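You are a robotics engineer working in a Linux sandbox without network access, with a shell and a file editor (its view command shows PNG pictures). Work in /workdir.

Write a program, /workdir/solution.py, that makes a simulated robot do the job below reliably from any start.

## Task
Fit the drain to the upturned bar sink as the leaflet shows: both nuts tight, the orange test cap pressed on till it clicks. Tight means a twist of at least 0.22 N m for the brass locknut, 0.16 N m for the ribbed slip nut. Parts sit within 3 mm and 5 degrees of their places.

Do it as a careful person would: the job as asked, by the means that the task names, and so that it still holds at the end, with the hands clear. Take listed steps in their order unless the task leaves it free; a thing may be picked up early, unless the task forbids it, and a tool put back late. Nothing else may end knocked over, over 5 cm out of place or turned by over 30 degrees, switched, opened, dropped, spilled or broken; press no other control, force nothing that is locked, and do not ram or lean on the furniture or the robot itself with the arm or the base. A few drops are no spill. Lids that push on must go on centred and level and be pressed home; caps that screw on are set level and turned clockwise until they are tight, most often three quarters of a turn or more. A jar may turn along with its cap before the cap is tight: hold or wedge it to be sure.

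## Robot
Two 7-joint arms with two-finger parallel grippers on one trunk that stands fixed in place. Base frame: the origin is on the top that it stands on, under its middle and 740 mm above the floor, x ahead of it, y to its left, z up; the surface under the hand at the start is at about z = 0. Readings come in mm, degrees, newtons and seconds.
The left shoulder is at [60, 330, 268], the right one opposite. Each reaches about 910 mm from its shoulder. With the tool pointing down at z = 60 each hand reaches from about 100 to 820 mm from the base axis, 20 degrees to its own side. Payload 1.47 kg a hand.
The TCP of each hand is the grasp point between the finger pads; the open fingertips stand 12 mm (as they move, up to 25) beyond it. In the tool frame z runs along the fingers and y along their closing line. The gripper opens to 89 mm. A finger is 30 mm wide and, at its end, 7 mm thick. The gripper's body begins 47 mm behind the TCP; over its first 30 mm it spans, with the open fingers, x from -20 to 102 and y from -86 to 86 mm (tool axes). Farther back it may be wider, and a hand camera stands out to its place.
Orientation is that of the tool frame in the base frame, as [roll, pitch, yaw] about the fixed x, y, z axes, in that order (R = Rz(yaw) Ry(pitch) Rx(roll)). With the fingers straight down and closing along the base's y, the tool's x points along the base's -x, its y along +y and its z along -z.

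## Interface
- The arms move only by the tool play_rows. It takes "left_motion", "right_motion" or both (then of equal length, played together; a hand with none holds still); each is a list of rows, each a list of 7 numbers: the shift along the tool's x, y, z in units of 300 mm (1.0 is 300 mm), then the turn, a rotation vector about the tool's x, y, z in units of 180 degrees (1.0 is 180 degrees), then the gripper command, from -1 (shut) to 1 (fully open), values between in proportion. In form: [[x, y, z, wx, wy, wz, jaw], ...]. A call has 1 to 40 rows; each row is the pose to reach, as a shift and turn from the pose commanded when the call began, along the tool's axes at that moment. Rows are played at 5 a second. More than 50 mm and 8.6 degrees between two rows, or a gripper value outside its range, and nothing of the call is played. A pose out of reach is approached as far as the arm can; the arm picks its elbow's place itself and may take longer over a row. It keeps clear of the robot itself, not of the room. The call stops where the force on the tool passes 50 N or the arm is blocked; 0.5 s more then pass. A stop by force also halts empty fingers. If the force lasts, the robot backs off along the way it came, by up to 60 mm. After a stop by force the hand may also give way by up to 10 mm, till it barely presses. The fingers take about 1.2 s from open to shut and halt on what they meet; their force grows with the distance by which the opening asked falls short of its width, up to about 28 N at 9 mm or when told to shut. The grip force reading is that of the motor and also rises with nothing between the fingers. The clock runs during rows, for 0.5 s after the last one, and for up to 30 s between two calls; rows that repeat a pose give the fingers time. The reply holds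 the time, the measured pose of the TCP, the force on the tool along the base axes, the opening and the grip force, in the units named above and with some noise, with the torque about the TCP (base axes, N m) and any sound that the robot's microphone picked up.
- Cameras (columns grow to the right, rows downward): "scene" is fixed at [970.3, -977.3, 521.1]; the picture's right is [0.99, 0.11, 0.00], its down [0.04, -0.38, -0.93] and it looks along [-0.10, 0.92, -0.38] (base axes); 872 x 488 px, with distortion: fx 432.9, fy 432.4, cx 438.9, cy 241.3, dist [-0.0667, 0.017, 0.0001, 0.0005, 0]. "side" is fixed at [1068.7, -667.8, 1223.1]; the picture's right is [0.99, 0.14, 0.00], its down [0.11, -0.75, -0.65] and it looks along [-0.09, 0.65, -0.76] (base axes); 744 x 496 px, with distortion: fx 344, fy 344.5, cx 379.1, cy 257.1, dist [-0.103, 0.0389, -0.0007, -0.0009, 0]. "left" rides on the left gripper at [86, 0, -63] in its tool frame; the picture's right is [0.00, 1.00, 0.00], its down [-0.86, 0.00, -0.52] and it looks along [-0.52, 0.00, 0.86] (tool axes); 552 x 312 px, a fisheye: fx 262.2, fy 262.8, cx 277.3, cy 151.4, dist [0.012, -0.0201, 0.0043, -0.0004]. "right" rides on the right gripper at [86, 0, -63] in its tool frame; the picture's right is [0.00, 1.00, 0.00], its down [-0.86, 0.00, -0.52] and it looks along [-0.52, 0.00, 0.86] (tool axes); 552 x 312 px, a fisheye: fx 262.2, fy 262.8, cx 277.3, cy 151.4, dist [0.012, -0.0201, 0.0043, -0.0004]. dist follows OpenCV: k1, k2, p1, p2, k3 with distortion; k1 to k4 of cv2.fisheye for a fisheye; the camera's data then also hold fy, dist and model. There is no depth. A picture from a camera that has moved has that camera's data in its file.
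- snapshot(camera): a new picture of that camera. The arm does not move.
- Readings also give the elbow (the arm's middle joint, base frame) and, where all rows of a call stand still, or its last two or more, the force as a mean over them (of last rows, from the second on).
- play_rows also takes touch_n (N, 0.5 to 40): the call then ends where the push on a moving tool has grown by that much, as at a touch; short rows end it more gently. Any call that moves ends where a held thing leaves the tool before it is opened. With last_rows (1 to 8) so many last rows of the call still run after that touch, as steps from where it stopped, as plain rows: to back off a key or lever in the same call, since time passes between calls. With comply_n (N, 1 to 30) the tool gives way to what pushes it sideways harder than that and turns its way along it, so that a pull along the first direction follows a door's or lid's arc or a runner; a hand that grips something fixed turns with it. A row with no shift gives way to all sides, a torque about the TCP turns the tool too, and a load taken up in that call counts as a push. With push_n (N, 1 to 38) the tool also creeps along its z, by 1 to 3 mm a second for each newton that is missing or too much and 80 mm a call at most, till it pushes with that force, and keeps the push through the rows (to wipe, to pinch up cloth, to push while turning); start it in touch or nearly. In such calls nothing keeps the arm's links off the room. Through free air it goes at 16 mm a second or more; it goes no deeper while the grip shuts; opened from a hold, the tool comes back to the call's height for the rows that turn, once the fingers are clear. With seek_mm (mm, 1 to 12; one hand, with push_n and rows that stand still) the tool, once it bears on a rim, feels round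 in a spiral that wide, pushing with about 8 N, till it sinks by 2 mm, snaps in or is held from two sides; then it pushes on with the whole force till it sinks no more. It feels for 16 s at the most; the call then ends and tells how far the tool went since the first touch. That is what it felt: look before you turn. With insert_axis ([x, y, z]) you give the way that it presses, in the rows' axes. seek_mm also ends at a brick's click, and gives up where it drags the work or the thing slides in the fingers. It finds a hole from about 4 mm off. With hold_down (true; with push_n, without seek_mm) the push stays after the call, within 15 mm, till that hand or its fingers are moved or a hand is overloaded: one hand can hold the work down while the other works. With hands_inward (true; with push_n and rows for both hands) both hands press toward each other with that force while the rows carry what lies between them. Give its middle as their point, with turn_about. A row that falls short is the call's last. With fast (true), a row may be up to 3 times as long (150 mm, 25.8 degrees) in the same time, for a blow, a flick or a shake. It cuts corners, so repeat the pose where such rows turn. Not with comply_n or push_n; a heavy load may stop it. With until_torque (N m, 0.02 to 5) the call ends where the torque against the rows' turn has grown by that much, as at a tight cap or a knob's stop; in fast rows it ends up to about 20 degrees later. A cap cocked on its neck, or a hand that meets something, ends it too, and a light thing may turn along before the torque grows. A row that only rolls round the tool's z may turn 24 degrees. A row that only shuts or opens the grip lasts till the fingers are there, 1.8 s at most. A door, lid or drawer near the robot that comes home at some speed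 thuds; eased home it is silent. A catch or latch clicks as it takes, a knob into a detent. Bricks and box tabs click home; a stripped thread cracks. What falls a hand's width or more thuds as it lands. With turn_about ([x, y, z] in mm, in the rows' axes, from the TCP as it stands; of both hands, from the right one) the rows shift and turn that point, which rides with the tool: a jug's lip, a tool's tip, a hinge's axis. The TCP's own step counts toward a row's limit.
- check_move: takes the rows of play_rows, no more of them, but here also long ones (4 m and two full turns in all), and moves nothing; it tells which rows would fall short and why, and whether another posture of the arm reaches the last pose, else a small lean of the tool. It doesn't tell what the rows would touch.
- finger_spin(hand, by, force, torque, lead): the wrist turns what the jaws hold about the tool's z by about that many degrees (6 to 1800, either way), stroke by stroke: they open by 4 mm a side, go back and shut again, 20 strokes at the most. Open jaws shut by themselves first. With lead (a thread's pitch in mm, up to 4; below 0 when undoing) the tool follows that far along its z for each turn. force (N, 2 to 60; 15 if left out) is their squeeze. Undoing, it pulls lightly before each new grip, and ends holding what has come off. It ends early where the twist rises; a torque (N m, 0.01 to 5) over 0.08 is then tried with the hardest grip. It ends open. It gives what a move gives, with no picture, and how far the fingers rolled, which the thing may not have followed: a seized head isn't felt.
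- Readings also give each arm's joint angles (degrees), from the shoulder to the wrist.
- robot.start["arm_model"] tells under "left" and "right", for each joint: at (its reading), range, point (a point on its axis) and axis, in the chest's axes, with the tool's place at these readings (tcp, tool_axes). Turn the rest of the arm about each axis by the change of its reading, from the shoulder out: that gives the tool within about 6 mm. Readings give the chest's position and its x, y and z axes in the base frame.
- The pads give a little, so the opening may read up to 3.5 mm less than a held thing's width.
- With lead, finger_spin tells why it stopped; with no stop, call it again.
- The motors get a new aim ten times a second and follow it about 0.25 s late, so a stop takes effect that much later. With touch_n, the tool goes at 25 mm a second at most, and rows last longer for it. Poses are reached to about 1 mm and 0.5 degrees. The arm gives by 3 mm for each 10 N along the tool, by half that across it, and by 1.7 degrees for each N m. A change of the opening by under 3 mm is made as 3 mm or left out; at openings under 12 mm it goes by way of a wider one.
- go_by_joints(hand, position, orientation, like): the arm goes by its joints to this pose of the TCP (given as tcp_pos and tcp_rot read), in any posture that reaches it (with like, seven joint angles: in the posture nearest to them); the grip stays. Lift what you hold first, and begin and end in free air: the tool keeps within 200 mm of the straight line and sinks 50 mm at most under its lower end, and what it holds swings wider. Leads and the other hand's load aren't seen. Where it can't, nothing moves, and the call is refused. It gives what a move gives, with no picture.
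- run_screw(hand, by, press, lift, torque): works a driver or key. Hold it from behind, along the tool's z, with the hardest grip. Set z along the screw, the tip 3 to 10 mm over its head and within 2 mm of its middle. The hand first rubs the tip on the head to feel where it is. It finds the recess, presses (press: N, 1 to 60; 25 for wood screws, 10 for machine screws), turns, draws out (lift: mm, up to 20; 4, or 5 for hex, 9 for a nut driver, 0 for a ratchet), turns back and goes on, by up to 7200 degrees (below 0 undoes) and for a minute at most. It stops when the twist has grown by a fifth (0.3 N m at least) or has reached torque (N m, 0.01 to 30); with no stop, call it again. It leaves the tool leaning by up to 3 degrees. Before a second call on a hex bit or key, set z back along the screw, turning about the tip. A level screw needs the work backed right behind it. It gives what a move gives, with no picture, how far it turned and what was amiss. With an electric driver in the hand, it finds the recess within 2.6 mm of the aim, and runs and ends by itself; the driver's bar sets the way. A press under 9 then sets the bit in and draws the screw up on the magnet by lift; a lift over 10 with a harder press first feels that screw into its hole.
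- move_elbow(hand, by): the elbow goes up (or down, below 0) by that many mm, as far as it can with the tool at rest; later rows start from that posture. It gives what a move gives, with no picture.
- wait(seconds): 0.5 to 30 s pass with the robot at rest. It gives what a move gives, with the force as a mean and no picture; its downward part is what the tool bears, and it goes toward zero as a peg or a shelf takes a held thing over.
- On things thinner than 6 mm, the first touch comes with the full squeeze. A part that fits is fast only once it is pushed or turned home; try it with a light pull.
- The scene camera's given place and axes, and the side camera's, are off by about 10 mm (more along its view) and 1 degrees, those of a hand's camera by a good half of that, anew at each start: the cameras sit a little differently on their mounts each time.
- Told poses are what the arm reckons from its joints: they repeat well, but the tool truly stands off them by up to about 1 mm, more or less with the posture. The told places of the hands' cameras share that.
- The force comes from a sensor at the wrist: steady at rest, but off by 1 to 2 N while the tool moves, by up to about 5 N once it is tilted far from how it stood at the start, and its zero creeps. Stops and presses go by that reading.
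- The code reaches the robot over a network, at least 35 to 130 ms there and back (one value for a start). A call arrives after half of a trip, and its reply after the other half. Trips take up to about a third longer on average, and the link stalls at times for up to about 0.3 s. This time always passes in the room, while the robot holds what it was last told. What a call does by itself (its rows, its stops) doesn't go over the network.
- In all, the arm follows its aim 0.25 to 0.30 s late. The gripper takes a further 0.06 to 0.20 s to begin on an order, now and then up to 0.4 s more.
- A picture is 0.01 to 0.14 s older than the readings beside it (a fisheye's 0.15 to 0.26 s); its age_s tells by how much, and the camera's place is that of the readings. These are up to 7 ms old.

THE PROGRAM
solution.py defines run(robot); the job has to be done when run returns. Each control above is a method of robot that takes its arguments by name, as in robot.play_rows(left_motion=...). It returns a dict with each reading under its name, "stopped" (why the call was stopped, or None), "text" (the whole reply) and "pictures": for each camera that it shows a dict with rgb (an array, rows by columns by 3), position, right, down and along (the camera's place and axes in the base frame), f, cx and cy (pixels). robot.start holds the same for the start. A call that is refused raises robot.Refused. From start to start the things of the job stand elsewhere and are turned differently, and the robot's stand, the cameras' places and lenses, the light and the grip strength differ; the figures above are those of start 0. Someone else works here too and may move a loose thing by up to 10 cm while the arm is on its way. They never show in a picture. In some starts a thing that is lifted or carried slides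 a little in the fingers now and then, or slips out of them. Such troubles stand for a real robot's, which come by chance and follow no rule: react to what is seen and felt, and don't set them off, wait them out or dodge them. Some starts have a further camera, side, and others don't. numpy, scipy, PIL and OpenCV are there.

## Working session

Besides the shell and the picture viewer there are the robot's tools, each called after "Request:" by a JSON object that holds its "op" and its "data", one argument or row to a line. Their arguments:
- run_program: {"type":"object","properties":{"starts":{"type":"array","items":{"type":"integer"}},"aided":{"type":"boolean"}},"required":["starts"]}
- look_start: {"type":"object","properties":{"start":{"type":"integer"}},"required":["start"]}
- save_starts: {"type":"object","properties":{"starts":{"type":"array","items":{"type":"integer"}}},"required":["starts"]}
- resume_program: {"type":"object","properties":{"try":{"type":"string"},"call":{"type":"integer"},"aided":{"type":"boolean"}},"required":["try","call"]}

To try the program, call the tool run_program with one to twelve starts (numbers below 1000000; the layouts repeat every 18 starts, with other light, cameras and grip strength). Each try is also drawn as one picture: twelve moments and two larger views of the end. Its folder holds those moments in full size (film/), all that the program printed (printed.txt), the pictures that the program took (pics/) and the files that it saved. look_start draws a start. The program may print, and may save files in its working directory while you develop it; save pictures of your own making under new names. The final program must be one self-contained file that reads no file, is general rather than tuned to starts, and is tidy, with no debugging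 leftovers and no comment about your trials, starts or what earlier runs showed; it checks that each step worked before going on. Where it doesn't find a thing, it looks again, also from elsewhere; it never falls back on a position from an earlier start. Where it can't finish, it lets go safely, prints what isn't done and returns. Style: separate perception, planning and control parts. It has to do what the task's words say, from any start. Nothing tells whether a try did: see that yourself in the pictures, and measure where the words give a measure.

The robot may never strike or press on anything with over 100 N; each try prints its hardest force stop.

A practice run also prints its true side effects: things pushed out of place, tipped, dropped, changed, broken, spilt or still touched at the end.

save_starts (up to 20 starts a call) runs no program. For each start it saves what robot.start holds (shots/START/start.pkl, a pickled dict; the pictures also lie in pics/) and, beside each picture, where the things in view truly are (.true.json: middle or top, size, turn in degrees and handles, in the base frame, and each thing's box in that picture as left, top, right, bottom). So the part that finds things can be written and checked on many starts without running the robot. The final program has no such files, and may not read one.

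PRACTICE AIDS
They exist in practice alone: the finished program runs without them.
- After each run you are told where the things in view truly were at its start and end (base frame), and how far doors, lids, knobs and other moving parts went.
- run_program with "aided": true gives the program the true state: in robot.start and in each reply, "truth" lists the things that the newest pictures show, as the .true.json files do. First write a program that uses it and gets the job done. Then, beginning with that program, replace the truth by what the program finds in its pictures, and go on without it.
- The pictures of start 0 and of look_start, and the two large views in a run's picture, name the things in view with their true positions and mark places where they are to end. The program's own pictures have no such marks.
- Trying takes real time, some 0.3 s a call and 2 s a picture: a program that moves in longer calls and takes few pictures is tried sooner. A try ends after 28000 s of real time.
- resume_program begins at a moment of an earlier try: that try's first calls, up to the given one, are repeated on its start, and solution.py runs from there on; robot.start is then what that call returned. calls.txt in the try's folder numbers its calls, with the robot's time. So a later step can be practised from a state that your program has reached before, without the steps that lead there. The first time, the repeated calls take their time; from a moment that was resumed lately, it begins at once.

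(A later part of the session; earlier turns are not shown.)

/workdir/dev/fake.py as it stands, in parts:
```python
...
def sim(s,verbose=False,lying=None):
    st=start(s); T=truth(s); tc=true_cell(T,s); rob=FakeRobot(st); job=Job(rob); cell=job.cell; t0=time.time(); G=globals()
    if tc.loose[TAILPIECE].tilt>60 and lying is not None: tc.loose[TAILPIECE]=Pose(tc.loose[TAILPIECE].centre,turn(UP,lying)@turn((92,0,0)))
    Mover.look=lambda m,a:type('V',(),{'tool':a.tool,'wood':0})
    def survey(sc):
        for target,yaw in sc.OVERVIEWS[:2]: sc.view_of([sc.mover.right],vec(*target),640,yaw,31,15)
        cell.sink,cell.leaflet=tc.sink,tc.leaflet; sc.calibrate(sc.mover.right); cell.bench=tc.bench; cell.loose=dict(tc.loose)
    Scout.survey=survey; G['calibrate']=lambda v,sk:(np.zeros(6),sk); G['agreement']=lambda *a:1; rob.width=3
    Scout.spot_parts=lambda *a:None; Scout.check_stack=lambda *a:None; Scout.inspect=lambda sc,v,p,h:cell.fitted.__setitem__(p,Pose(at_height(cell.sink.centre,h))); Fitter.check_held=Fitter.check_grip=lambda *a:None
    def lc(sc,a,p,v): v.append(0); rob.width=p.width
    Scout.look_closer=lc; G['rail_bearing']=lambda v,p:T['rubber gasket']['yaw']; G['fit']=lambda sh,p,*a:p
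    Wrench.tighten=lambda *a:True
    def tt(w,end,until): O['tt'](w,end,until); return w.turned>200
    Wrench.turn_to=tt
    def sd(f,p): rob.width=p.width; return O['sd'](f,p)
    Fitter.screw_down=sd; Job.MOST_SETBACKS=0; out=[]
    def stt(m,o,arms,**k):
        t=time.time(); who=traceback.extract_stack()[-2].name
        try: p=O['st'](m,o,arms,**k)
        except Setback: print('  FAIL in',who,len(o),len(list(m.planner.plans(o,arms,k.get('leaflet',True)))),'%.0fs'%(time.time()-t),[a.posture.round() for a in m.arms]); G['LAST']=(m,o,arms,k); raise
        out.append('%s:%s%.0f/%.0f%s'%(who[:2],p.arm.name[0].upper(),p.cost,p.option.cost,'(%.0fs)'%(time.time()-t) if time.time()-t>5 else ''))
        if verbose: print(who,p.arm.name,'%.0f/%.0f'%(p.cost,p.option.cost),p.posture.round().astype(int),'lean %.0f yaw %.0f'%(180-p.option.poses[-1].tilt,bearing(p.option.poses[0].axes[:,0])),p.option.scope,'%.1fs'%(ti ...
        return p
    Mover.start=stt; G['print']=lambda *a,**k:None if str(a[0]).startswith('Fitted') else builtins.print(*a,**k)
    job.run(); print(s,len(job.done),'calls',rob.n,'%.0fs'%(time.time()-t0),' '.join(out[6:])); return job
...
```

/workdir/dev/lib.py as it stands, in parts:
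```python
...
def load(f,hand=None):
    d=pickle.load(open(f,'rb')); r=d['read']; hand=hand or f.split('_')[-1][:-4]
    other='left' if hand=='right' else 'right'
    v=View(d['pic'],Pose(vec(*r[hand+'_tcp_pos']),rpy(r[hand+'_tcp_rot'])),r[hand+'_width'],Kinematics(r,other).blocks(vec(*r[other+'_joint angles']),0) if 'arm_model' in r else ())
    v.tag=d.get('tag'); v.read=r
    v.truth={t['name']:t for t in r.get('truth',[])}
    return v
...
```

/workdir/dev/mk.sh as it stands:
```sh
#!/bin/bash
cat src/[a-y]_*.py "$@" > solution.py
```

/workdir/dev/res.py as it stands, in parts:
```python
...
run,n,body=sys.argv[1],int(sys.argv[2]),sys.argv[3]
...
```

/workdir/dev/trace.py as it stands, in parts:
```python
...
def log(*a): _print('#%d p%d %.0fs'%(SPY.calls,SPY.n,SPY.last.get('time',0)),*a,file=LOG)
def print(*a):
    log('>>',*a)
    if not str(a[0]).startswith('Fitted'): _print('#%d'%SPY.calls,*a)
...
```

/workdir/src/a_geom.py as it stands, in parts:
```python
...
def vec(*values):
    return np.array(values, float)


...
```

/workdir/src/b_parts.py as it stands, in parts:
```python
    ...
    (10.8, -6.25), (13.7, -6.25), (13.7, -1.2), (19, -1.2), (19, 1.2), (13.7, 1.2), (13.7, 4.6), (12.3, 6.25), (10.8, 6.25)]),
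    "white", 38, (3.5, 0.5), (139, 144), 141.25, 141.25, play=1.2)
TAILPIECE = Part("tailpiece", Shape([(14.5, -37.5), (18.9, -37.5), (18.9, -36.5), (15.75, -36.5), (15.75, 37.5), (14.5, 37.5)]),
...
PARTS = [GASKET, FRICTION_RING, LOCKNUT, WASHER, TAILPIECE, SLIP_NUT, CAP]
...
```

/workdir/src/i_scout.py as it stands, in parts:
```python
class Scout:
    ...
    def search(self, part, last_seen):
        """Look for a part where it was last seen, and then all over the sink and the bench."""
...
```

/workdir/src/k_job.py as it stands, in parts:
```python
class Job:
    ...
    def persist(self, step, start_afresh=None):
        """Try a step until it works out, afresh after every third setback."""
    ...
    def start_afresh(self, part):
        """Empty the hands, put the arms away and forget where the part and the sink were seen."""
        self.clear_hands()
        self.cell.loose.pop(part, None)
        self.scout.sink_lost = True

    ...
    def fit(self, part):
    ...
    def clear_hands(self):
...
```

```bash
cd /workdir; sed -i 's/def tt(w,end,until): O\[.tt.\](w,end,until)/def tt(w,end): O["tt"](w,end)/; s/Wrench.tighten=lambda \*a:True/Wrench.tighten=lambda *a:True; Wrench.twist_released=lambda w:w.let_go() or 1/' dev/fake.py; nproc; (for g in "0 1 2 3 4" "5 6 7 8" "9 10 11 12 13" "14 15 16 17"; do OMP_NUM_THREADS=1 python dev/fake.py $g > /tmp/f_${g%% *}.txt 2>&1 & done; wait; cat /tmp/f_0.txt /tmp/f_5.txt /tmp/f_9.txt /tmp/f_14.txt | cut -c1-260)
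```

```text
2
0 7 calls 291 74s pi:R5/0 vi:L59/18(7s) vi:L8/6 vi:L8/0 vi:L11/9 go:R4/0 pl:R2/0(10s) go:R3/0 pl:R3/0 go:R9/7 pl:R2/0 st:R2/0 go:L12/11 pl:L51/0 go:L23/22 pl:L2/0 go:L3/0 pl:L75/0 st:R23/12(7s) go:L35/22(6s) pl:L3/0 pr:R37/0
1 7 calls 313 106s pi:R5/0 vi:L57/18(7s) vi:L7/6 vi:L2/0 vi:L11/9 go:R3/0 pl:R2/0(11s) go:R2/0 pl:R2/0 go:R15/12 pl:R2/0 st:R3/0 go:L4/1 pl:L47/0(6s) go:L39/0(12s) pl:L4/0 go:L3/0 pl:L60/0(7s) st:R9/0(15s) go:L12/11 pl:L60/0(11s) pr:R3/0
2 7 calls 286 67s pi:R5/0 vi:L70/30(8s) vi:L19/16 vi:L13/10 vi:L55/15(9s) go:R3/0 pl:R2/0 go:R3/0 pl:R3/0 go:R13/10 pl:R2/0 st:R2/0 go:R19/11 pl:R9/0 go:L29/22 pl:L3/0 go:L14/11 pl:L26/0 st:R28/24 go:L12/11 pl:L25/0 pr:R3/0
3 7 calls 288 41s pi:R5/0 vi:L57/18 vi:L3/0 vi:L1/0 vi:L6/4 go:R3/0 pl:R1/0(11s) go:R3/0 pl:R3/0 go:R6/3 pl:R3/0 st:R2/0 go:R23/11 pl:R3/0 go:L4/0 pl:L5/0 go:L25/22 pl:L3/0 st:R25/12 go:L3/0 pl:L43/0 pr:R2/0
  FAIL in go_to_part 18 6 1s [array([ 43.,  -2.,   5., 124.,  -5.,  46.,  20.]), array([  72.,   -1., -102.,  105.,   -1.,   75.,    1.])]
  FAIL in go_to_part 18 6 1s [array([ 43.,  -2.,   5., 124.,  -5.,  46.,  20.]), array([ 41.,  -1., -30., 134., -16.,  50., 112.])]
4 7 calls 256 27s vi:L4/0 vi:L2/0 vi:L1/0 vi:L2/0 go:R5/0 pl:R3/0 go:L13/0 pl:L2/0 go:L15/14 pl:L2/0 st:R3/0 go:R15/11 pl:R3/0 ex:L3/0 ex:L2/0 go:L25/16 se:L6/0 go:L13/12 pl:L18/0 go:L47/24 pl:L4/0 st:R5/0 go:L5/0 pl:L2/0 pr:L0/0
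  FAIL in go_to_part 6 7 2s [array([ 30.,   0., -60., 105.,   0.,  75.,  -0.]), array([-133.,  -15.,  165.,  100.,    4.,   66., -149.])]
  FAIL in go_to_part 6 7 1s [array([-165.,  -26.,  121.,   83.,   23.,   83.,  -14.]), array([-132.,  -17.,  147.,  114.,   -3.,   55.,  108.])]
5 7 calls 287 58s pi:R5/0 vi:L57/24 vi:L12/10 vi:L8/6 vi:L10/4 go:R8/0 pl:R6/0 go:R3/0 pl:R2/0 go:R11/9 pl:R2/0 st:R2/0 go:L5/2 pl:L26/0 ex:R8/4 ex:L4/0 go:L33/22 se:L17/16 go:L14/6 pl:L5/0 go:L3/0 pl:L33/0 st:R23/12 go:R11/5 pl:R2/0 pr:R0/0
6 7 calls 274 67s pi:R5/0 vi:L64/24(8s) vi:L12/10 vi:L8/6 vi:L16/14 go:R4/0 pl:R2/0(14s) go:R2/0 pl:R3/0 go:R12/9 pl:R2/0 st:R2/0 go:L18/11 pl:L13/0 go:L14/11 pl:L6/0 go:L24/22 pl:L3/0 st:R19/12 go:L12/11 pl:L4/0 pr:R3/0
7 7 calls 237 42s vi:L27/6 vi:L1/0 vi:L1/0 vi:L3/0 go:R2/0 pl:R1/0 go:R2/0 pl:R3/0 go:R10/7 pl:R3/0 st:R2/0 go:R4/0 pl:R3/0 go:L9/6 pl:L7/0 go:L3/1 pl:L9/0 st:R30/24 go:L3/0 pl:L9/0 pr:R3/0
8 7 calls 292 76s pi:R5/0 vi:L64/24(7s) vi:L14/12 vi:L8/6 vi:L53/10(12s) go:R3/0 pl:R2/0 go:R3/0 pl:R3/0 go:R14/12 pl:R2/0 st:R2/0 go:L12/11 pl:L83/0(6s) go:L39/0(12s) pl:L4/0 go:R6/0 pl:R2/0 st:R20/12 go:L13/11 pl:L3/0 pr:R3/0
9 7 calls 293 72s pi:R5/0 vi:L57/18(6s) vi:L7/6 vi:L2/0 vi:L8/4 go:R3/0 pl:R1/0(15s) go:R3/0 pl:R3/0 go:R6/3 pl:R2/0 st:R2/0 go:L1/0 pl:L46/0(6s) go:L45/4(7s) pl:L5/0 go:L3/0 pl:L51/0 st:R29/12 go:L13/11 pl:L50/0 pr:R3/0
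10 7 calls 271 62s pi:R5/0 vi:L63/24(5s) vi:L12/10 vi:L8/6 vi:L16/14 go:R5/0 pl:R2/0(14s) go:R3/0 pl:R2/0 go:R9/6 pl:R3/0 st:R2/0 go:R25/11(5s) pl:R3/0 go:L42/4 pl:L5/0 go:L12/11 pl:L2/0 st:R27/12 go:L12/11 pl:L3/0 pr:R3/0
11 7 calls 295 73s pi:R5/0 vi:L57/18(6s) vi:L7/6 vi:L2/0 vi:L8/4 go:R4/0 pl:R2/0(8s) go:R3/0 pl:R3/0 go:R16/13 pl:R3/0 st:R2/0 go:L13/11 pl:L2/0 go:L23/22 pl:L4/0 go:L11/0 pl:L57/0(6s) st:R21/12(13s) go:L16/11 pl:L2/0 pr:R2/0
12 7 calls 312 70s pi:R5/0 vi:L64/24(9s) vi:L12/10 vi:L4/0 vi:L26/15 go:R4/0 pl:R2/0 go:R3/0 pl:R3/0 go:R14/12 pl:R2/0 st:R2/0 go:L43/11 pl:L57/0 go:L37/0(13s) pl:L52/0 go:L5/1 pl:L70/0 st:R29/24 go:R9/0 pl:R3/0 pr:R1/0
13 7 calls 320 51s pi:R5/0 vi:L57/18(5s) vi:L1/0 vi:L1/0 vi:L6/4 go:R4/0 pl:R2/0(8s) go:R2/0 pl:R2/0 go:R8/6 pl:R2/0 st:R2/0 go:L4/0 pl:L38/0 go:R15/11(9s) pl:R3/0 go:L23/22 pl:L13/0 st:R17/12 go:L3/0 pl:L37/0 pr:L1/0
14 7 calls 287 70s pi:R7/3 vi:L70/30(9s) vi:L18/16 vi:L8/6 vi:L55/15(10s) go:R4/0 pl:R2/0 go:R3/0 pl:R3/0 go:R14/11 pl:R2/0 st:R2/0 go:L39/11 pl:L34/0 go:L23/22 pl:L39/0 go:L13/11 pl:L37/0 st:R25/12 go:L12/11 pl:L33/0 pr:R3/0
15 7 calls 351 97s pi:R6/0 vi:L57/18 vi:L7/6 vi:L8/6 vi:L13/9 go:R8/0(6s) pl:R2/0 go:R2/0 pl:R6/0 go:R14/10 pl:R3/0 st:R4/0 go:L1/0 pl:L65/0(7s) go:L38/0(12s) pl:L78/0(9s) go:L38/0(11s) pl:L81/0 st:R17/12(8s) go:L24/22 pl:L3/0 pr:R21/0
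16 7 calls 271 64s pi:R5/0 vi:L70/30(7s) vi:L18/16 vi:L8/6 vi:L55/15(5s) go:R4/0 pl:R2/0 go:R3/0 pl:R3/0 go:R16/13 pl:R3/0 st:R2/0 go:L12/11 pl:L7/0 go:L13/11 pl:L14/0 go:L13/11 pl:L17/0 st:R19/12 go:R7/0 pl:R2/0 pr:R0/0
17 7 calls 245 38s vi:L4/0 vi:L2/0 vi:L1/0 vi:L2/0 go:R4/0 pl:R3/0 go:L4/0 pl:L2/0 go:L7/5 pl:L2/0 st:R3/0 go:L19/1 pl:L3/0 go:R15/11 pl:R3/0 go:L8/0 pl:L2/0 st:R5/0 go:L30/11 pl:L3/0 pr:L1/0
```

```bash
cd /workdir; for r in 95 103; do grep -B7 -m1 "leant" runs/037_start$r/log.txt | cut -c1-200; done; grep -n -m6 ">> Setback" runs/037_start102/log.txt | cut -c1-150;  grep -n -m6 ">> Setback" runs/037_start101/log.txt | cut -c1-150; grep -n "tighten\|screw_down" runs/037_start92/log.txt | cut -c1-100
```

```text
#315 p38 475s sight_held tailpiece from [15.7 -0.  30.2] ax-43.8 to [15.2  0.1 30.9] t129.8 y90 s=1.62 ax-43.8 | err [-0.5  0.4 -0.5] t92 
#317 p38 482s start left c5/0 q[-110  -34  165   72  -36   98  -62] [506.5  14.7 209. ] t129.8 y-120 
#319 p39 483s sight_held tailpiece from [15.2  0.1 30.9] ax-43.8 to [14.3  0.3 31.3] t130.4 y90 s=1.58 ax-43.4 | err [0.1 0.6 0.6] t1 
#319 p39 483s sight_stack [511.7  28.5 140. ] t0.0 y71 s=0.50| err [-0.3  0.5  0. ] t0 y161.0 
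#326 p39 492s feel True left [504.6  15.6 211.2] F[0.6 0.3 0.8] w31.5 short 2.6 
#326 p39 492s lower True 
#328 p39 496s    stopped play_rows stopped in row 4 (left hand): the arm was blocked (upper arm on something outside); the commanded pose is now the measured one
#328 p39 496s    text play_rows ['the left upper arm leant on something, up to 49 N', 'stopped in row 4 (left hand): the arm was blocked (upper arm on something outside); the commanded pose is now the
#398 p48 618s look_closer [388.8 424.4   9.1] t0.0 y-0 
#398 p48 618s nearby_grasp opt c11 [392.1 426.2  26.7] t168.0 y28 
#404 p49 626s sight_again slip nut [389.2 424.3   9.1] t0.0 y0 s=1.50| err [1.2 0.3 0.1] t0 y-25.0 
#404 p49 626s look_closer [389.  424.4   9.1] t0.0 y0 
#404 p49 626s nearby_grasp opt c11 [392.3 426.1  26.7] t168.0 y28 
#409 p49 635s feel False left [391.9 425.5  27. ] F[-0.4 -0.8 -0.3] w64.9 short 0.6 
#412 p49 641s    stopped play_rows stopped in row 2 (left hand): the arm was blocked (upper arm on something outside); the commanded pose is now the measured one
#412 p49 641s    text play_rows ['the left upper arm leant on something, up to 51 N', 'stopped in row 2 (left hand): the arm was blocked (upper arm on something outside); the commanded pose is now the
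111:#236 p27 352s >> Setback: no safe way there was found.
112:#236 p27 352s >> Setback: no safe way there was found.
113:#236 p27 352s >> Setback: no safe way there was found.
124:#254 p31 386s >> Setback: no safe way there was found.
125:#254 p31 386s >> Setback: no safe way there was found.
126:#254 p31 386s >> Setback: no safe way there was found.
110:#218 p27 347s >> Setback: no safe way there was found.
111:#218 p27 347s >> Setback: no safe way there was found.
112:#218 p27 347s >> Setback: no safe way there was found.
145:#276 p37 443s >> Setback: the tailpiece is no longer where it was.
160:#300 p41 489s >> Setback: the left arm was stopped: stopped (left hand): the held thing left the tool; the commanded pose is now the measured one.
161:#300 p41 489s >> Setback: the tailpiece is not in the hand.
111:#244 p26 376s tighten True 
114:#250 p27 383s screw_down True 
215:#399 p43 602s tighten True 
221:#413 p45 620s screw_down False [4s]
245:#439 p46 655s tighten True 
251:#452 p48 672s screw_down False [4s]
270:#471 p49 702s tighten True 
276:#485 p51 719s screw_down False [4s]
347:#544 p55 798s tighten True 
353:#559 p57 818s screw_down False [5s]
363:#576 p58 844s tighten True 
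369:#592 p60 864s screw_down False [4s]
388:#614 p61 895s tighten True 
394:#630 p63 914s screw_down True [4s]
```

```bash
cd /workdir; cat > dev/cont.py <<'EOF'
def go(job,a):
    c=job.cell
    for arm in job.mover.arms:
        arm.wood=vec(*WOODS[arm.name])
    todo=[p for p in PARTS if p not in c.fitted or p is FIRST]
    for part in todo[:COUNT]:
        try: job.persist(lambda: job.fit(part), lambda: job.start_afresh(part)); print('OK',part.name)
        except job.MISHAPS as e: print('STOP',e); break
    job.clear_hands()
EOF
cat > dev/cont.sh <<'EOF'
#!/bin/bash
# cont.sh RUN PIC COUNT [FIRST] [extra.py]
cd /workdir
python - "$1" <<'PY' > /tmp/woods.txt
import sys,glob
exec(open('/workdir/dev/lib.py').read())
W={}
for h,i in (('right',2),('left',0)):
    g=sorted(glob.glob(f'/workdir/runs/{sys.argv[1]}/p_*{h}.pkl')); W[h]=[float(x) for x in load(g[i]).wood]
print('WOODS=',W)
PY
(cat /tmp/woods.txt; echo "COUNT=$3; FIRST=${4:-None}"; cat dev/cont.py $5) > /tmp/body.py
python dev/res.py $1 $2 /tmp/body.py
EOF
chmod +x dev/cont.sh; dev/cont.sh 037_start95 38 1
```

```text
call 315
```

Request:
{"op": "resume_program", "data": {
  "try": "037_start95",
  "call": 315,
  "aided": true
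}}

```text
start 95: the program ran to its end; ended at 501 s after 19 calls; force stops 0; side effects: none; picture: runs/046_start95/film.png
truly, at the start (base frame, mm): upturned bar sink middle [512.0, 29.0, 70.0], turned 161.0 degrees; rubber gasket middle [559.0, -259.0, 23.0], turned 82.0 degrees; friction ring middle [470.0, -317.0, 22.0], turned 82.0 degrees; tailpiece washer middle [386.0, 319.0, 11.0], turned 130.0 degrees; flanged tailpiece middle [549.0, 218.0, 17.0], turned -5.0 degrees; brass locknut middle [401.0, -237.0, 27.0], turned 82.0 degrees; ribbed slip nut middle [635.0, 463.0, 9.0], turned 164.0 degrees; test cap middle [467.0, 263.0, 16.0], turned -70.0 degrees; leaflet middle [192.0, 26.0, 133.0], turned 89.0 degrees; ring board middle [475.0, -283.0, 11.0], turned 82.0 degrees; pipe board middle [490.0, 360.0, 15.0], turned 90.0 degrees
truly, at the end (base frame, mm): upturned bar sink middle [512.0, 28.0, 70.0], turned 161.0 degrees; rubber gasket middle [513.0, 27.0, 102.0], turned 7.0 degrees; friction ring middle [512.0, 28.0, 105.0], turned 0.0 degrees; tailpiece washer middle [513.0, 28.0, 141.0], turned 31.0 degrees; flanged tailpiece middle [512.0, 28.0, 180.0], turned -37.0 degrees; brass locknut middle [512.0, 28.0, 111.0], turned 158.0 degrees; ribbed slip nut middle [635.0, 463.0, 9.0], turned 164.0 degrees; test cap middle [467.0, 263.0, 16.0], turned -70.0 degrees; pipe board middle [490.0, 360.0, 15.0], turned 90.0 degrees; ring board middle [475.0, -283.0, 11.0], turned 82.0 degrees
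#16 OK tailpiece
```

```bash
cd /workdir; cut -c1-190 runs/046_start95/log.txt; dev/cont.sh 037_start103 46 1
```

```text
#3 p0 480s start left c5/0 q[-145  -32  139   82   60  105   52] [519.9  38.3 208.9] t129.8 y60 
#5 p1 481s sight_held tailpiece from [15.7 -0.  30.2] ax-43.8 to [15.   0.2 30.8] t130.1 y90 s=1.59 ax-43.6 | err [ 0.3 -0.5  1. ] t1 
#5 p1 481s sight_stack [512.1  27.8 140. ] t0.0 y71 s=0.53| err [ 0.1 -0.2  0. ] t0 y161.0 
#12 p1 491s feel True left [518.6  40.4 211.1] F[0.4 0.3 0.8] w31.5 short 2.4 
#12 p1 491s lower True 
#16 p2 495s sight_stack [511.9  27.7 140. ] t0.0 y71 s=0.62| err [-0.1 -0.3 -0. ] t0 y161.0 
#16 p2 495s sight_on_stack tailpiece [511.7  27.6 179.9] t0.8 y-30 s=1.66| err [-0.3 -0.4 -0.1] t0 y-37.0 
#16 p2 495s >> OK tailpiece
#17 p2 497s park True right 
#19 p2 501s park True left 
call 383
```

Request:
{"op": "resume_program", "data": {
  "try": "037_start103",
  "call": 383,
  "aided": true
}}

```text
start 103: the program ran to its end; ended at 635 s after 32 calls; force stops 0; side effects: none; picture: runs/047_start103/film.png
truly, at the start (base frame, mm): upturned bar sink middle [498.0, 9.0, 70.0], turned 12.0 degrees; rubber gasket middle [618.0, -266.0, 23.0], turned 77.0 degrees; friction ring middle [525.0, -316.0, 22.0], turned 77.0 degrees; tailpiece washer middle [621.0, 299.0, 17.0], turned 88.0 degrees; flanged tailpiece middle [370.0, 237.0, 38.0], turned -126.0 degrees; brass locknut middle [462.0, -230.0, 27.0], turned 77.0 degrees; ribbed slip nut middle [388.0, 424.0, 9.0], turned -25.0 degrees; test cap middle [634.0, 405.0, 19.0], turned -55.0 degrees; leaflet middle [194.0, 67.0, 133.0], turned 88.0 degrees; ring board middle [532.0, -282.0, 11.0], turned 77.0 degrees
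truly, at the end (base frame, mm): upturned bar sink middle [498.0, 11.0, 70.0], turned 12.0 degrees; rubber gasket middle [497.0, 12.0, 102.0], turned -162.0 degrees; friction ring middle [497.0, 11.0, 105.0], turned -14.0 degrees; tailpiece washer middle [498.0, 11.0, 141.0], turned 25.0 degrees; flanged tailpiece middle [499.0, 11.0, 180.0], turned 131.0 degrees; brass locknut middle [498.0, 11.0, 111.0], turned 144.0 degrees; ribbed slip nut middle [388.0, 424.0, 9.0], turned -25.0 degrees; test cap middle [637.0, 402.0, 19.0], turned -57.0 degrees; pipe board middle [550.0, 356.0, 15.0], turned 98.0 degrees; ring board middle [532.0, -282.0, 11.0], turned 77.0 degrees
#25 OK tailpiece
```

```bash
cd /workdir; dev/cont.sh 037_start103 47 1 SLIP_NUT; grep -m3 " p47 \| p46 " runs/037_start103/log.txt | cut -c1-150; dev/cont.sh 037_start103 46 2
```

```text
call 394
#383 p46 595s sight_held tailpiece from [-1.   0.1 31.2] ax-0.0 to [-1.1 -0.7 30.8] t179.6 y103 s=1.58 ax-0.4 | err [-1.6 -1.2  1.2] t0 
#383 p46 595s sight_stack [497.6  11.9 140. ] t0.0 y12 s=0.53| err [-0.4  0.9 -0. ] t0 y12.0 
#390 p46 605s feel True right [498.7  12.2 209.8] F[0.3 0.  0.4] w31.9 short 1.7 
call 383
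```

Request:
{"op": "resume_program", "data": {
  "try": "037_start103",
  "call": 383,
  "aided": true
}}

```text
start 103: the program ran to its end; ended at 915 s after 166 calls; force stops 0; side effects: none; picture: runs/048_start103/film.png
truly, at the start (base frame, mm): upturned bar sink middle [498.0, 9.0, 70.0], turned 12.0 degrees; rubber gasket middle [618.0, -266.0, 23.0], turned 77.0 degrees; friction ring middle [525.0, -316.0, 22.0], turned 77.0 degrees; tailpiece washer middle [621.0, 299.0, 17.0], turned 88.0 degrees; flanged tailpiece middle [370.0, 237.0, 38.0], turned -126.0 degrees; brass locknut middle [462.0, -230.0, 27.0], turned 77.0 degrees; ribbed slip nut middle [388.0, 424.0, 9.0], turned -25.0 degrees; test cap middle [634.0, 405.0, 19.0], turned -55.0 degrees; leaflet middle [194.0, 67.0, 133.0], turned 88.0 degrees; ring board middle [532.0, -282.0, 11.0], turned 77.0 degrees
truly, at the end (base frame, mm): upturned bar sink middle [496.0, 12.0, 70.0], turned 12.0 degrees; rubber gasket middle [496.0, 12.0, 102.0], turned -162.0 degrees; friction ring middle [496.0, 12.0, 105.0], turned -14.0 degrees; tailpiece washer middle [496.0, 11.0, 141.0], turned 25.0 degrees; flanged tailpiece middle [496.0, 11.0, 180.0], turned 132.0 degrees; brass locknut middle [496.0, 12.0, 111.0], turned 144.0 degrees; ribbed slip nut middle [496.0, 12.0, 140.0], turned -17.0 degrees; test cap middle [637.0, 402.0, 19.0], turned -57.0 degrees; pipe board middle [550.0, 356.0, 15.0], turned 98.0 degrees; ring board middle [532.0, -282.0, 11.0], turned 77.0 degrees
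#22 OK tailpiece
#163 OK slip nut
```

```bash
cd /workdir; grep -v "advance\| grip \|sight_\|twist 0" runs/048_start103/log.txt | cut -c1-170; python dev/sum.py 048
```

```text
#1 p0 597s start right c0/0 q[30 15  9 90 -2 75 39] [498.4  10.7 208.7] t179.8 y0 
#7 p1 604s feel True right [498.9  11.7 215.1] F[ 0.3 -0.2  0.3] w31.9 short 6.5 
#8 p1 605s lower False 
#18 p2 617s feel True right [498.8  11.  210.4] F[0.4 0.  0.5] w31.9 short 2.1 
#18 p2 617s lower True 
#22 p3 621s >> OK tailpiece
#23 p3 626s start left c27/25 q[-142  -15  124  120   11   73    4] [400.1 421.5  30.3] t159.1 y30 
#26 p4 629s look_closer [388.9 423.8   9.1] t0.0 y-0 
#26 p4 629s nearby_grasp opt c11 [392.2 425.6  26.7] t168.0 y28 
#26 p4 629s swing 2 [-137.  -17.  118.  120.   14.   74.    1.] -> [-127.  -27.  105.  119.   24.   77.   -7.] gap [15.5 30.7]
#34 p5 638s look_closer [389.  424.3   9.1] t0.0 y-0 
#34 p5 638s nearby_grasp opt c11 [392.3 426.   26.7] t168.0 y28 
#38 p5 646s feel False left [391.6 426.9  26.5] F[-0.5 -0.6  0.3] w64.9 short 0.7 
#49 p6 661s park True right 
#53 p6 669s start left c9/0 q[-138  -19  165   80   16   88   57] [501.   13.3 180.9] t167.3 y30 
#63 p7 688s feel False left [501.2  12.9 180. ] F[-0.6 -0.6 -0.4] w50.4 short 0.4 
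#63 p7 688s lower True 
#69 p8 697s park True left 
#73 p8 704s start right c17/12 q[  15  -22   27  141  -12   23 -147] [499.3  19.5 160.5] t142.0 y80 
#78 p9 712s feel False right [488.5   9.1 160.6] F[ 0.8 -0.6 -0.5] w61.1 short 0.3 
#151 p9 893s tighten True 
#156 p9 899s twist -0.01 
#157 p9 900s twist -0.01 
#158 p9 901s twist -0.01 
#158 p9 901s twist_released 0.29 
#163 p10 908s screw_down True 
#163 p10 908s >> OK slip nut
#165 p10 914s park True right 
#166 p10 915s park True left 
== 048_start103
   #22 p3 621s >> OK tailpiece
   #163 p10 908s >> OK slip nut
   p1:probes1 p2:probes2 p4:swing T1436(.27 .30 .28) rel0.29 | min held 1.50 stack 0.50 on_stack 1.47 again 1.47 | end #166 p10 915s
```

```bash
cd /workdir; dev/cont.sh 037_start102 27 1
```

```text
call 235
```

Request:
{"op": "resume_program", "data": {
  "try": "037_start102",
  "call": 235,
  "aided": true
}}

```text
start 102: the program ran to its end; ended at 755 s after 331 calls; force stops 0; side effects: none; picture: runs/049_start102/film.png
truly, at the start (base frame, mm): upturned bar sink middle [514.0, 72.0, 70.0], turned 99.0 degrees; rubber gasket middle [623.0, -174.0, 23.0], turned 87.0 degrees; friction ring middle [539.0, -240.0, 22.0], turned 87.0 degrees; tailpiece washer middle [402.0, 423.0, 15.0], turned -179.0 degrees; flanged tailpiece middle [627.0, 347.0, 38.0], turned -101.0 degrees; brass locknut middle [463.0, -166.0, 27.0], turned 87.0 degrees; ribbed slip nut middle [481.0, 550.0, 14.0], turned -145.0 degrees; test cap middle [406.0, 276.0, 10.0], turned -4.0 degrees; leaflet middle [182.0, 42.0, 133.0], turned 91.0 degrees
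truly, at the end (base frame, mm): upturned bar sink middle [513.0, 71.0, 70.0], turned 98.0 degrees; rubber gasket middle [513.0, 71.0, 102.0], turned 4.0 degrees; friction ring middle [513.0, 71.0, 105.0], turned -2.0 degrees; tailpiece washer middle [514.0, 72.0, 141.0], turned -135.0 degrees; flanged tailpiece middle [627.0, 347.0, 38.0], turned -101.0 degrees; brass locknut middle [513.0, 71.0, 111.0], turned 158.0 degrees; ribbed slip nut middle [481.0, 550.0, 14.0], turned -145.0 degrees; test cap middle [406.0, 276.0, 10.0], turned -4.0 degrees; pipe board middle [467.0, 443.0, 15.0], turned 105.0 degrees
#120 Setback: the tailpiece washer did not go on.
#196 Setback: the tailpiece washer did not go on.
#277 Setback: the tailpiece washer did not go on.
#277 The hands could not be put away: no safe way there was found.
#324 OK tailpiece washer
```

```bash
cd /workdir; grep -v "advance\| grip \|twist 0" runs/049_start102/log.txt | cut -c1-170 | head -40
```

```text
#5 p0 360s start right c36/26 q[ 70  51  -2  72 -30  26  47] [364.5 391.6 118.7] t144.0 y45 
#7 p1 362s sight_again tailpiece washer [401.7 421.6  16.2] t4.6 y-1 s=1.25| err [-0.3 -1.4  1.2] t0 y-179.0 
#7 p1 362s look_closer [401.6 421.6  16.5] t5.9 y-1 
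#10 p1 367s start right c15/12 q[ 43  54  28  73  -5  26 -33] [401.6 371.3 124.3] t144.0 y90 
#12 p2 368s sight_again tailpiece washer [402.  422.   15.2] t0.0 y-0 s=1.22| err [-0.  -1.   0.2] t0 y-179.0 
#12 p2 368s look_closer [401.9 421.9  15.2] t0.0 y-0 
#12 p2 368s examine None [4s]
#16 p2 376s park True right 
#18 p2 379s start left c54/11 q[-100  -24   72  136   34   66   25] [403.1 426.4  37.2] t168.0 y75 
#21 p3 382s sight_again tailpiece washer [404.8 422.2  15.2] t0.0 y0 s=1.26| err [ 2.8 -0.8  0.2] t0 y-179.0 
#21 p3 382s look_closer [405.1 422.5  15.2] t0.0 y0 
#21 p3 382s nearby_grasp opt c0 [405.1 422.5  35.8] t180.0 y75 
#21 p3 382s swing 2 [-99. -24.  71. 136.  34.  66.  26.] -> [-107.  -35.   76.  135.   44.   73.   18.] gap [10.5 32.4]
#29 p4 390s sight_again tailpiece washer [404.6 422.3  15.3] t0.0 y-0 s=1.25| err [ 2.6 -0.7  0.3] t0 y-179.0 
#29 p4 390s look_closer [404.7 422.3  15.3] t0.0 y-0 
#29 p4 390s nearby_grasp opt c0 [404.7 422.3  35.8] t180.0 y75 
#34 p4 398s feel False left [404.9 422.5  36.1] F[ 0.1  0.2 -0.1] w53.2 short 0.5 
#39 p5 403s sight_held tailpiece washer from [-0.2 -0.  20.8] ax0.1 to [-0.2  0.8 19.1] t179.4 y75 s=1.27 ax0.6 | err [ 0.6  0.9 -2. ] t0 
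#40 p5 406s park True right 
#47 p5 423s start left c53/0 q[-165  -11 -164  104   -3   66 -118] [514.2  70.1 158.1] t179.4 y-150 [3s]
#49 p6 424s sight_held tailpiece washer from [-0.2  0.8 19.1] ax0.6 to [-0.2  2.2 19.5] t179.8 y75 s=1.32 ax-0.0 | err [ 1.6  2.2 -1.3] t1 
#49 p6 424s sight_stack [511.5  73.3 140. ] t0.0 y11 s=0.56| err [-2.5  2.3  0. ] t0 y98.0 
#53 p6 431s feel True left [512.9  70.9 164.4] F[0.  0.1 0.3] w36.9 short 5.9 
#54 p6 432s lower False 
#57 p7 434s sight_held tailpiece washer from [-0.2  2.2 19.5] ax-0.0 to [-0.2  2.6 19.8] t179.8 y75 s=1.30 ax0.1 | err [ 1.3  2.2 -0.9] t0 
#64 p7 443s feel True left [513.1  70.6 164.4] F[-0.1  0.   0.6] w36.9 short 5.6 
#67 p7 446s feel True left [513.3  71.8 164.7] F[-1.7 -1.1 -0.6] w36.9 short 6.0 
#70 p7 450s feel True left [511.9  70.8 164.6] F[-0.1  0.2  0.6] w36.9 short 5.9 
#71 p7 450s lower False 
#74 p8 453s sight_held tailpiece washer from [-0.2  2.6 19.8] ax0.1 to [-0.3  2.4 19.7] t179.7 y75 s=1.29 ax0.2 | err [ 1.3  2.5 -1.3] t0 
#81 p8 461s feel True left [514.2  69.7 166.5] F[-0.3  0.3 -0.1] w36.9 short 8.2 
#84 p8 464s feel True left [513.8  71.7 166.1] F[ 0.2  0.1 -0.3] w36.9 short 7.7 
#87 p8 467s feel True left [513.5  68.9 166. ] F[0.  0.5 0.1] w36.9 short 7.6 
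#90 p8 471s feel True left [513.3  70.8 164.1] F[-0.1 -0.1  0.7] w36.9 short 5.8 
#93 p8 475s feel True left [516.1  71.8 167.2] F[-0.2  0.2  0.6] w36.9 short 8.8 
#96 p8 479s feel True left [511.2  69.4 164.4] F[0.8 0.2 0.5] w36.9 short 6.1 
#97 p8 480s lower False 
#100 p9 482s sight_held tailpiece washer from [-0.3  2.4 19.7] ax0.2 to [-0.3  2.6 19.6] t179.6 y75 s=1.31 ax0.4 | err [ 1.4  2.4 -1.6] t0 
#107 p9 490s feel True left [516.3  71.  167.3] F[0.  0.2 0.4] w36.9 short 8.4 
#110 p9 494s feel True left [511.9  69.  164.3] F[0.  0.5 0.4] w36.9 short 5.5 
```

```bash
cd /workdir; cat > /tmp/w.py <<'EOF'
import glob,re
for d in sorted(glob.glob('runs/0[2-4]*_start*')):
    if int(d[5:8])<26: continue
    cur=None; out=[]; tilt=None
    try: L=open(d+'/log.txt').read().splitlines()
    except: continue
    for l in L:
        w=l.split()
        if w[3]=='sight_held':
            cur='washer' in l
            if cur: tilt=re.search(r'\] t([\d.]+) y',l)[1]
        if w[3]=='start' and False: cur=None
        if cur and w[3]=='feel' and re.search(r'w3[5-9]\.',l): out.append('%.1f'%(139+float(w[w.index('short')+1])))
        if cur and w[3]=='lower' and w[4]=='True': out.append('OK'); cur=None
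    if out: print(d[5:],'%.0f'%(180-float(tilt)),' '.join(out[:5]+(['..%d..'%len(out)]+out[-2:] if len(out)>7 else out[5:])),end=' | ')
EOF
python /tmp/w.py
```

```text
026_start19 0 140.8 OK | 026_start20 13 142.3 OK | 026_start25 0 142.9 OK | 026_start28 1 143.2 OK | 027_start37 0 142.6 OK | 027_start38 13 141.9 OK | 027_start39 12 141.8 OK | 027_start40 14 143.0 OK | 027_start43 2 141.8 OK | 027_start44 1 142.6 OK | 027_start46 11 143.3 OK | 033_start55 0 142.0 OK | 033_start57 14 143.0 OK | 033_start58 12 141.0 OK | 033_start59 28 144.2 143.9 144.4 143.3 144.3 ..27.. 144.2 OK | 033_start61 0 142.8 OK | 033_start63 2 142.8 OK | 033_start64 12 142.1 OK | 037_start101 1 143.9 OK | 037_start103 2 143.4 OK | 037_start104 14 142.4 OK | 037_start105 1 145.0 145.3 145.3 145.0 145.8 ..45.. 143.8 OK | 037_start106 0 142.4 OK | 037_start107 10 141.5 OK | 037_start90 12 141.2 OK | 037_start92 11 142.3 OK | 037_start95 10 142.8 OK | 037_start96 0 143.2 OK | 049_start102 1 144.9 144.6 145.0 144.9 147.2 ..45.. 144.1 OK | 
```

```bash
cd /workdir; sed -i 's/"white", 38, (3.5, 0.5), (139, 144), 141.25/"white", 38, (2.7, 0.5), (139, 145), 141.25/' src/b_parts.py; grep -c "(2.7, 0.5)" src/b_parts.py; dev/mk.sh dev/trace.py
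```

```text
1
```

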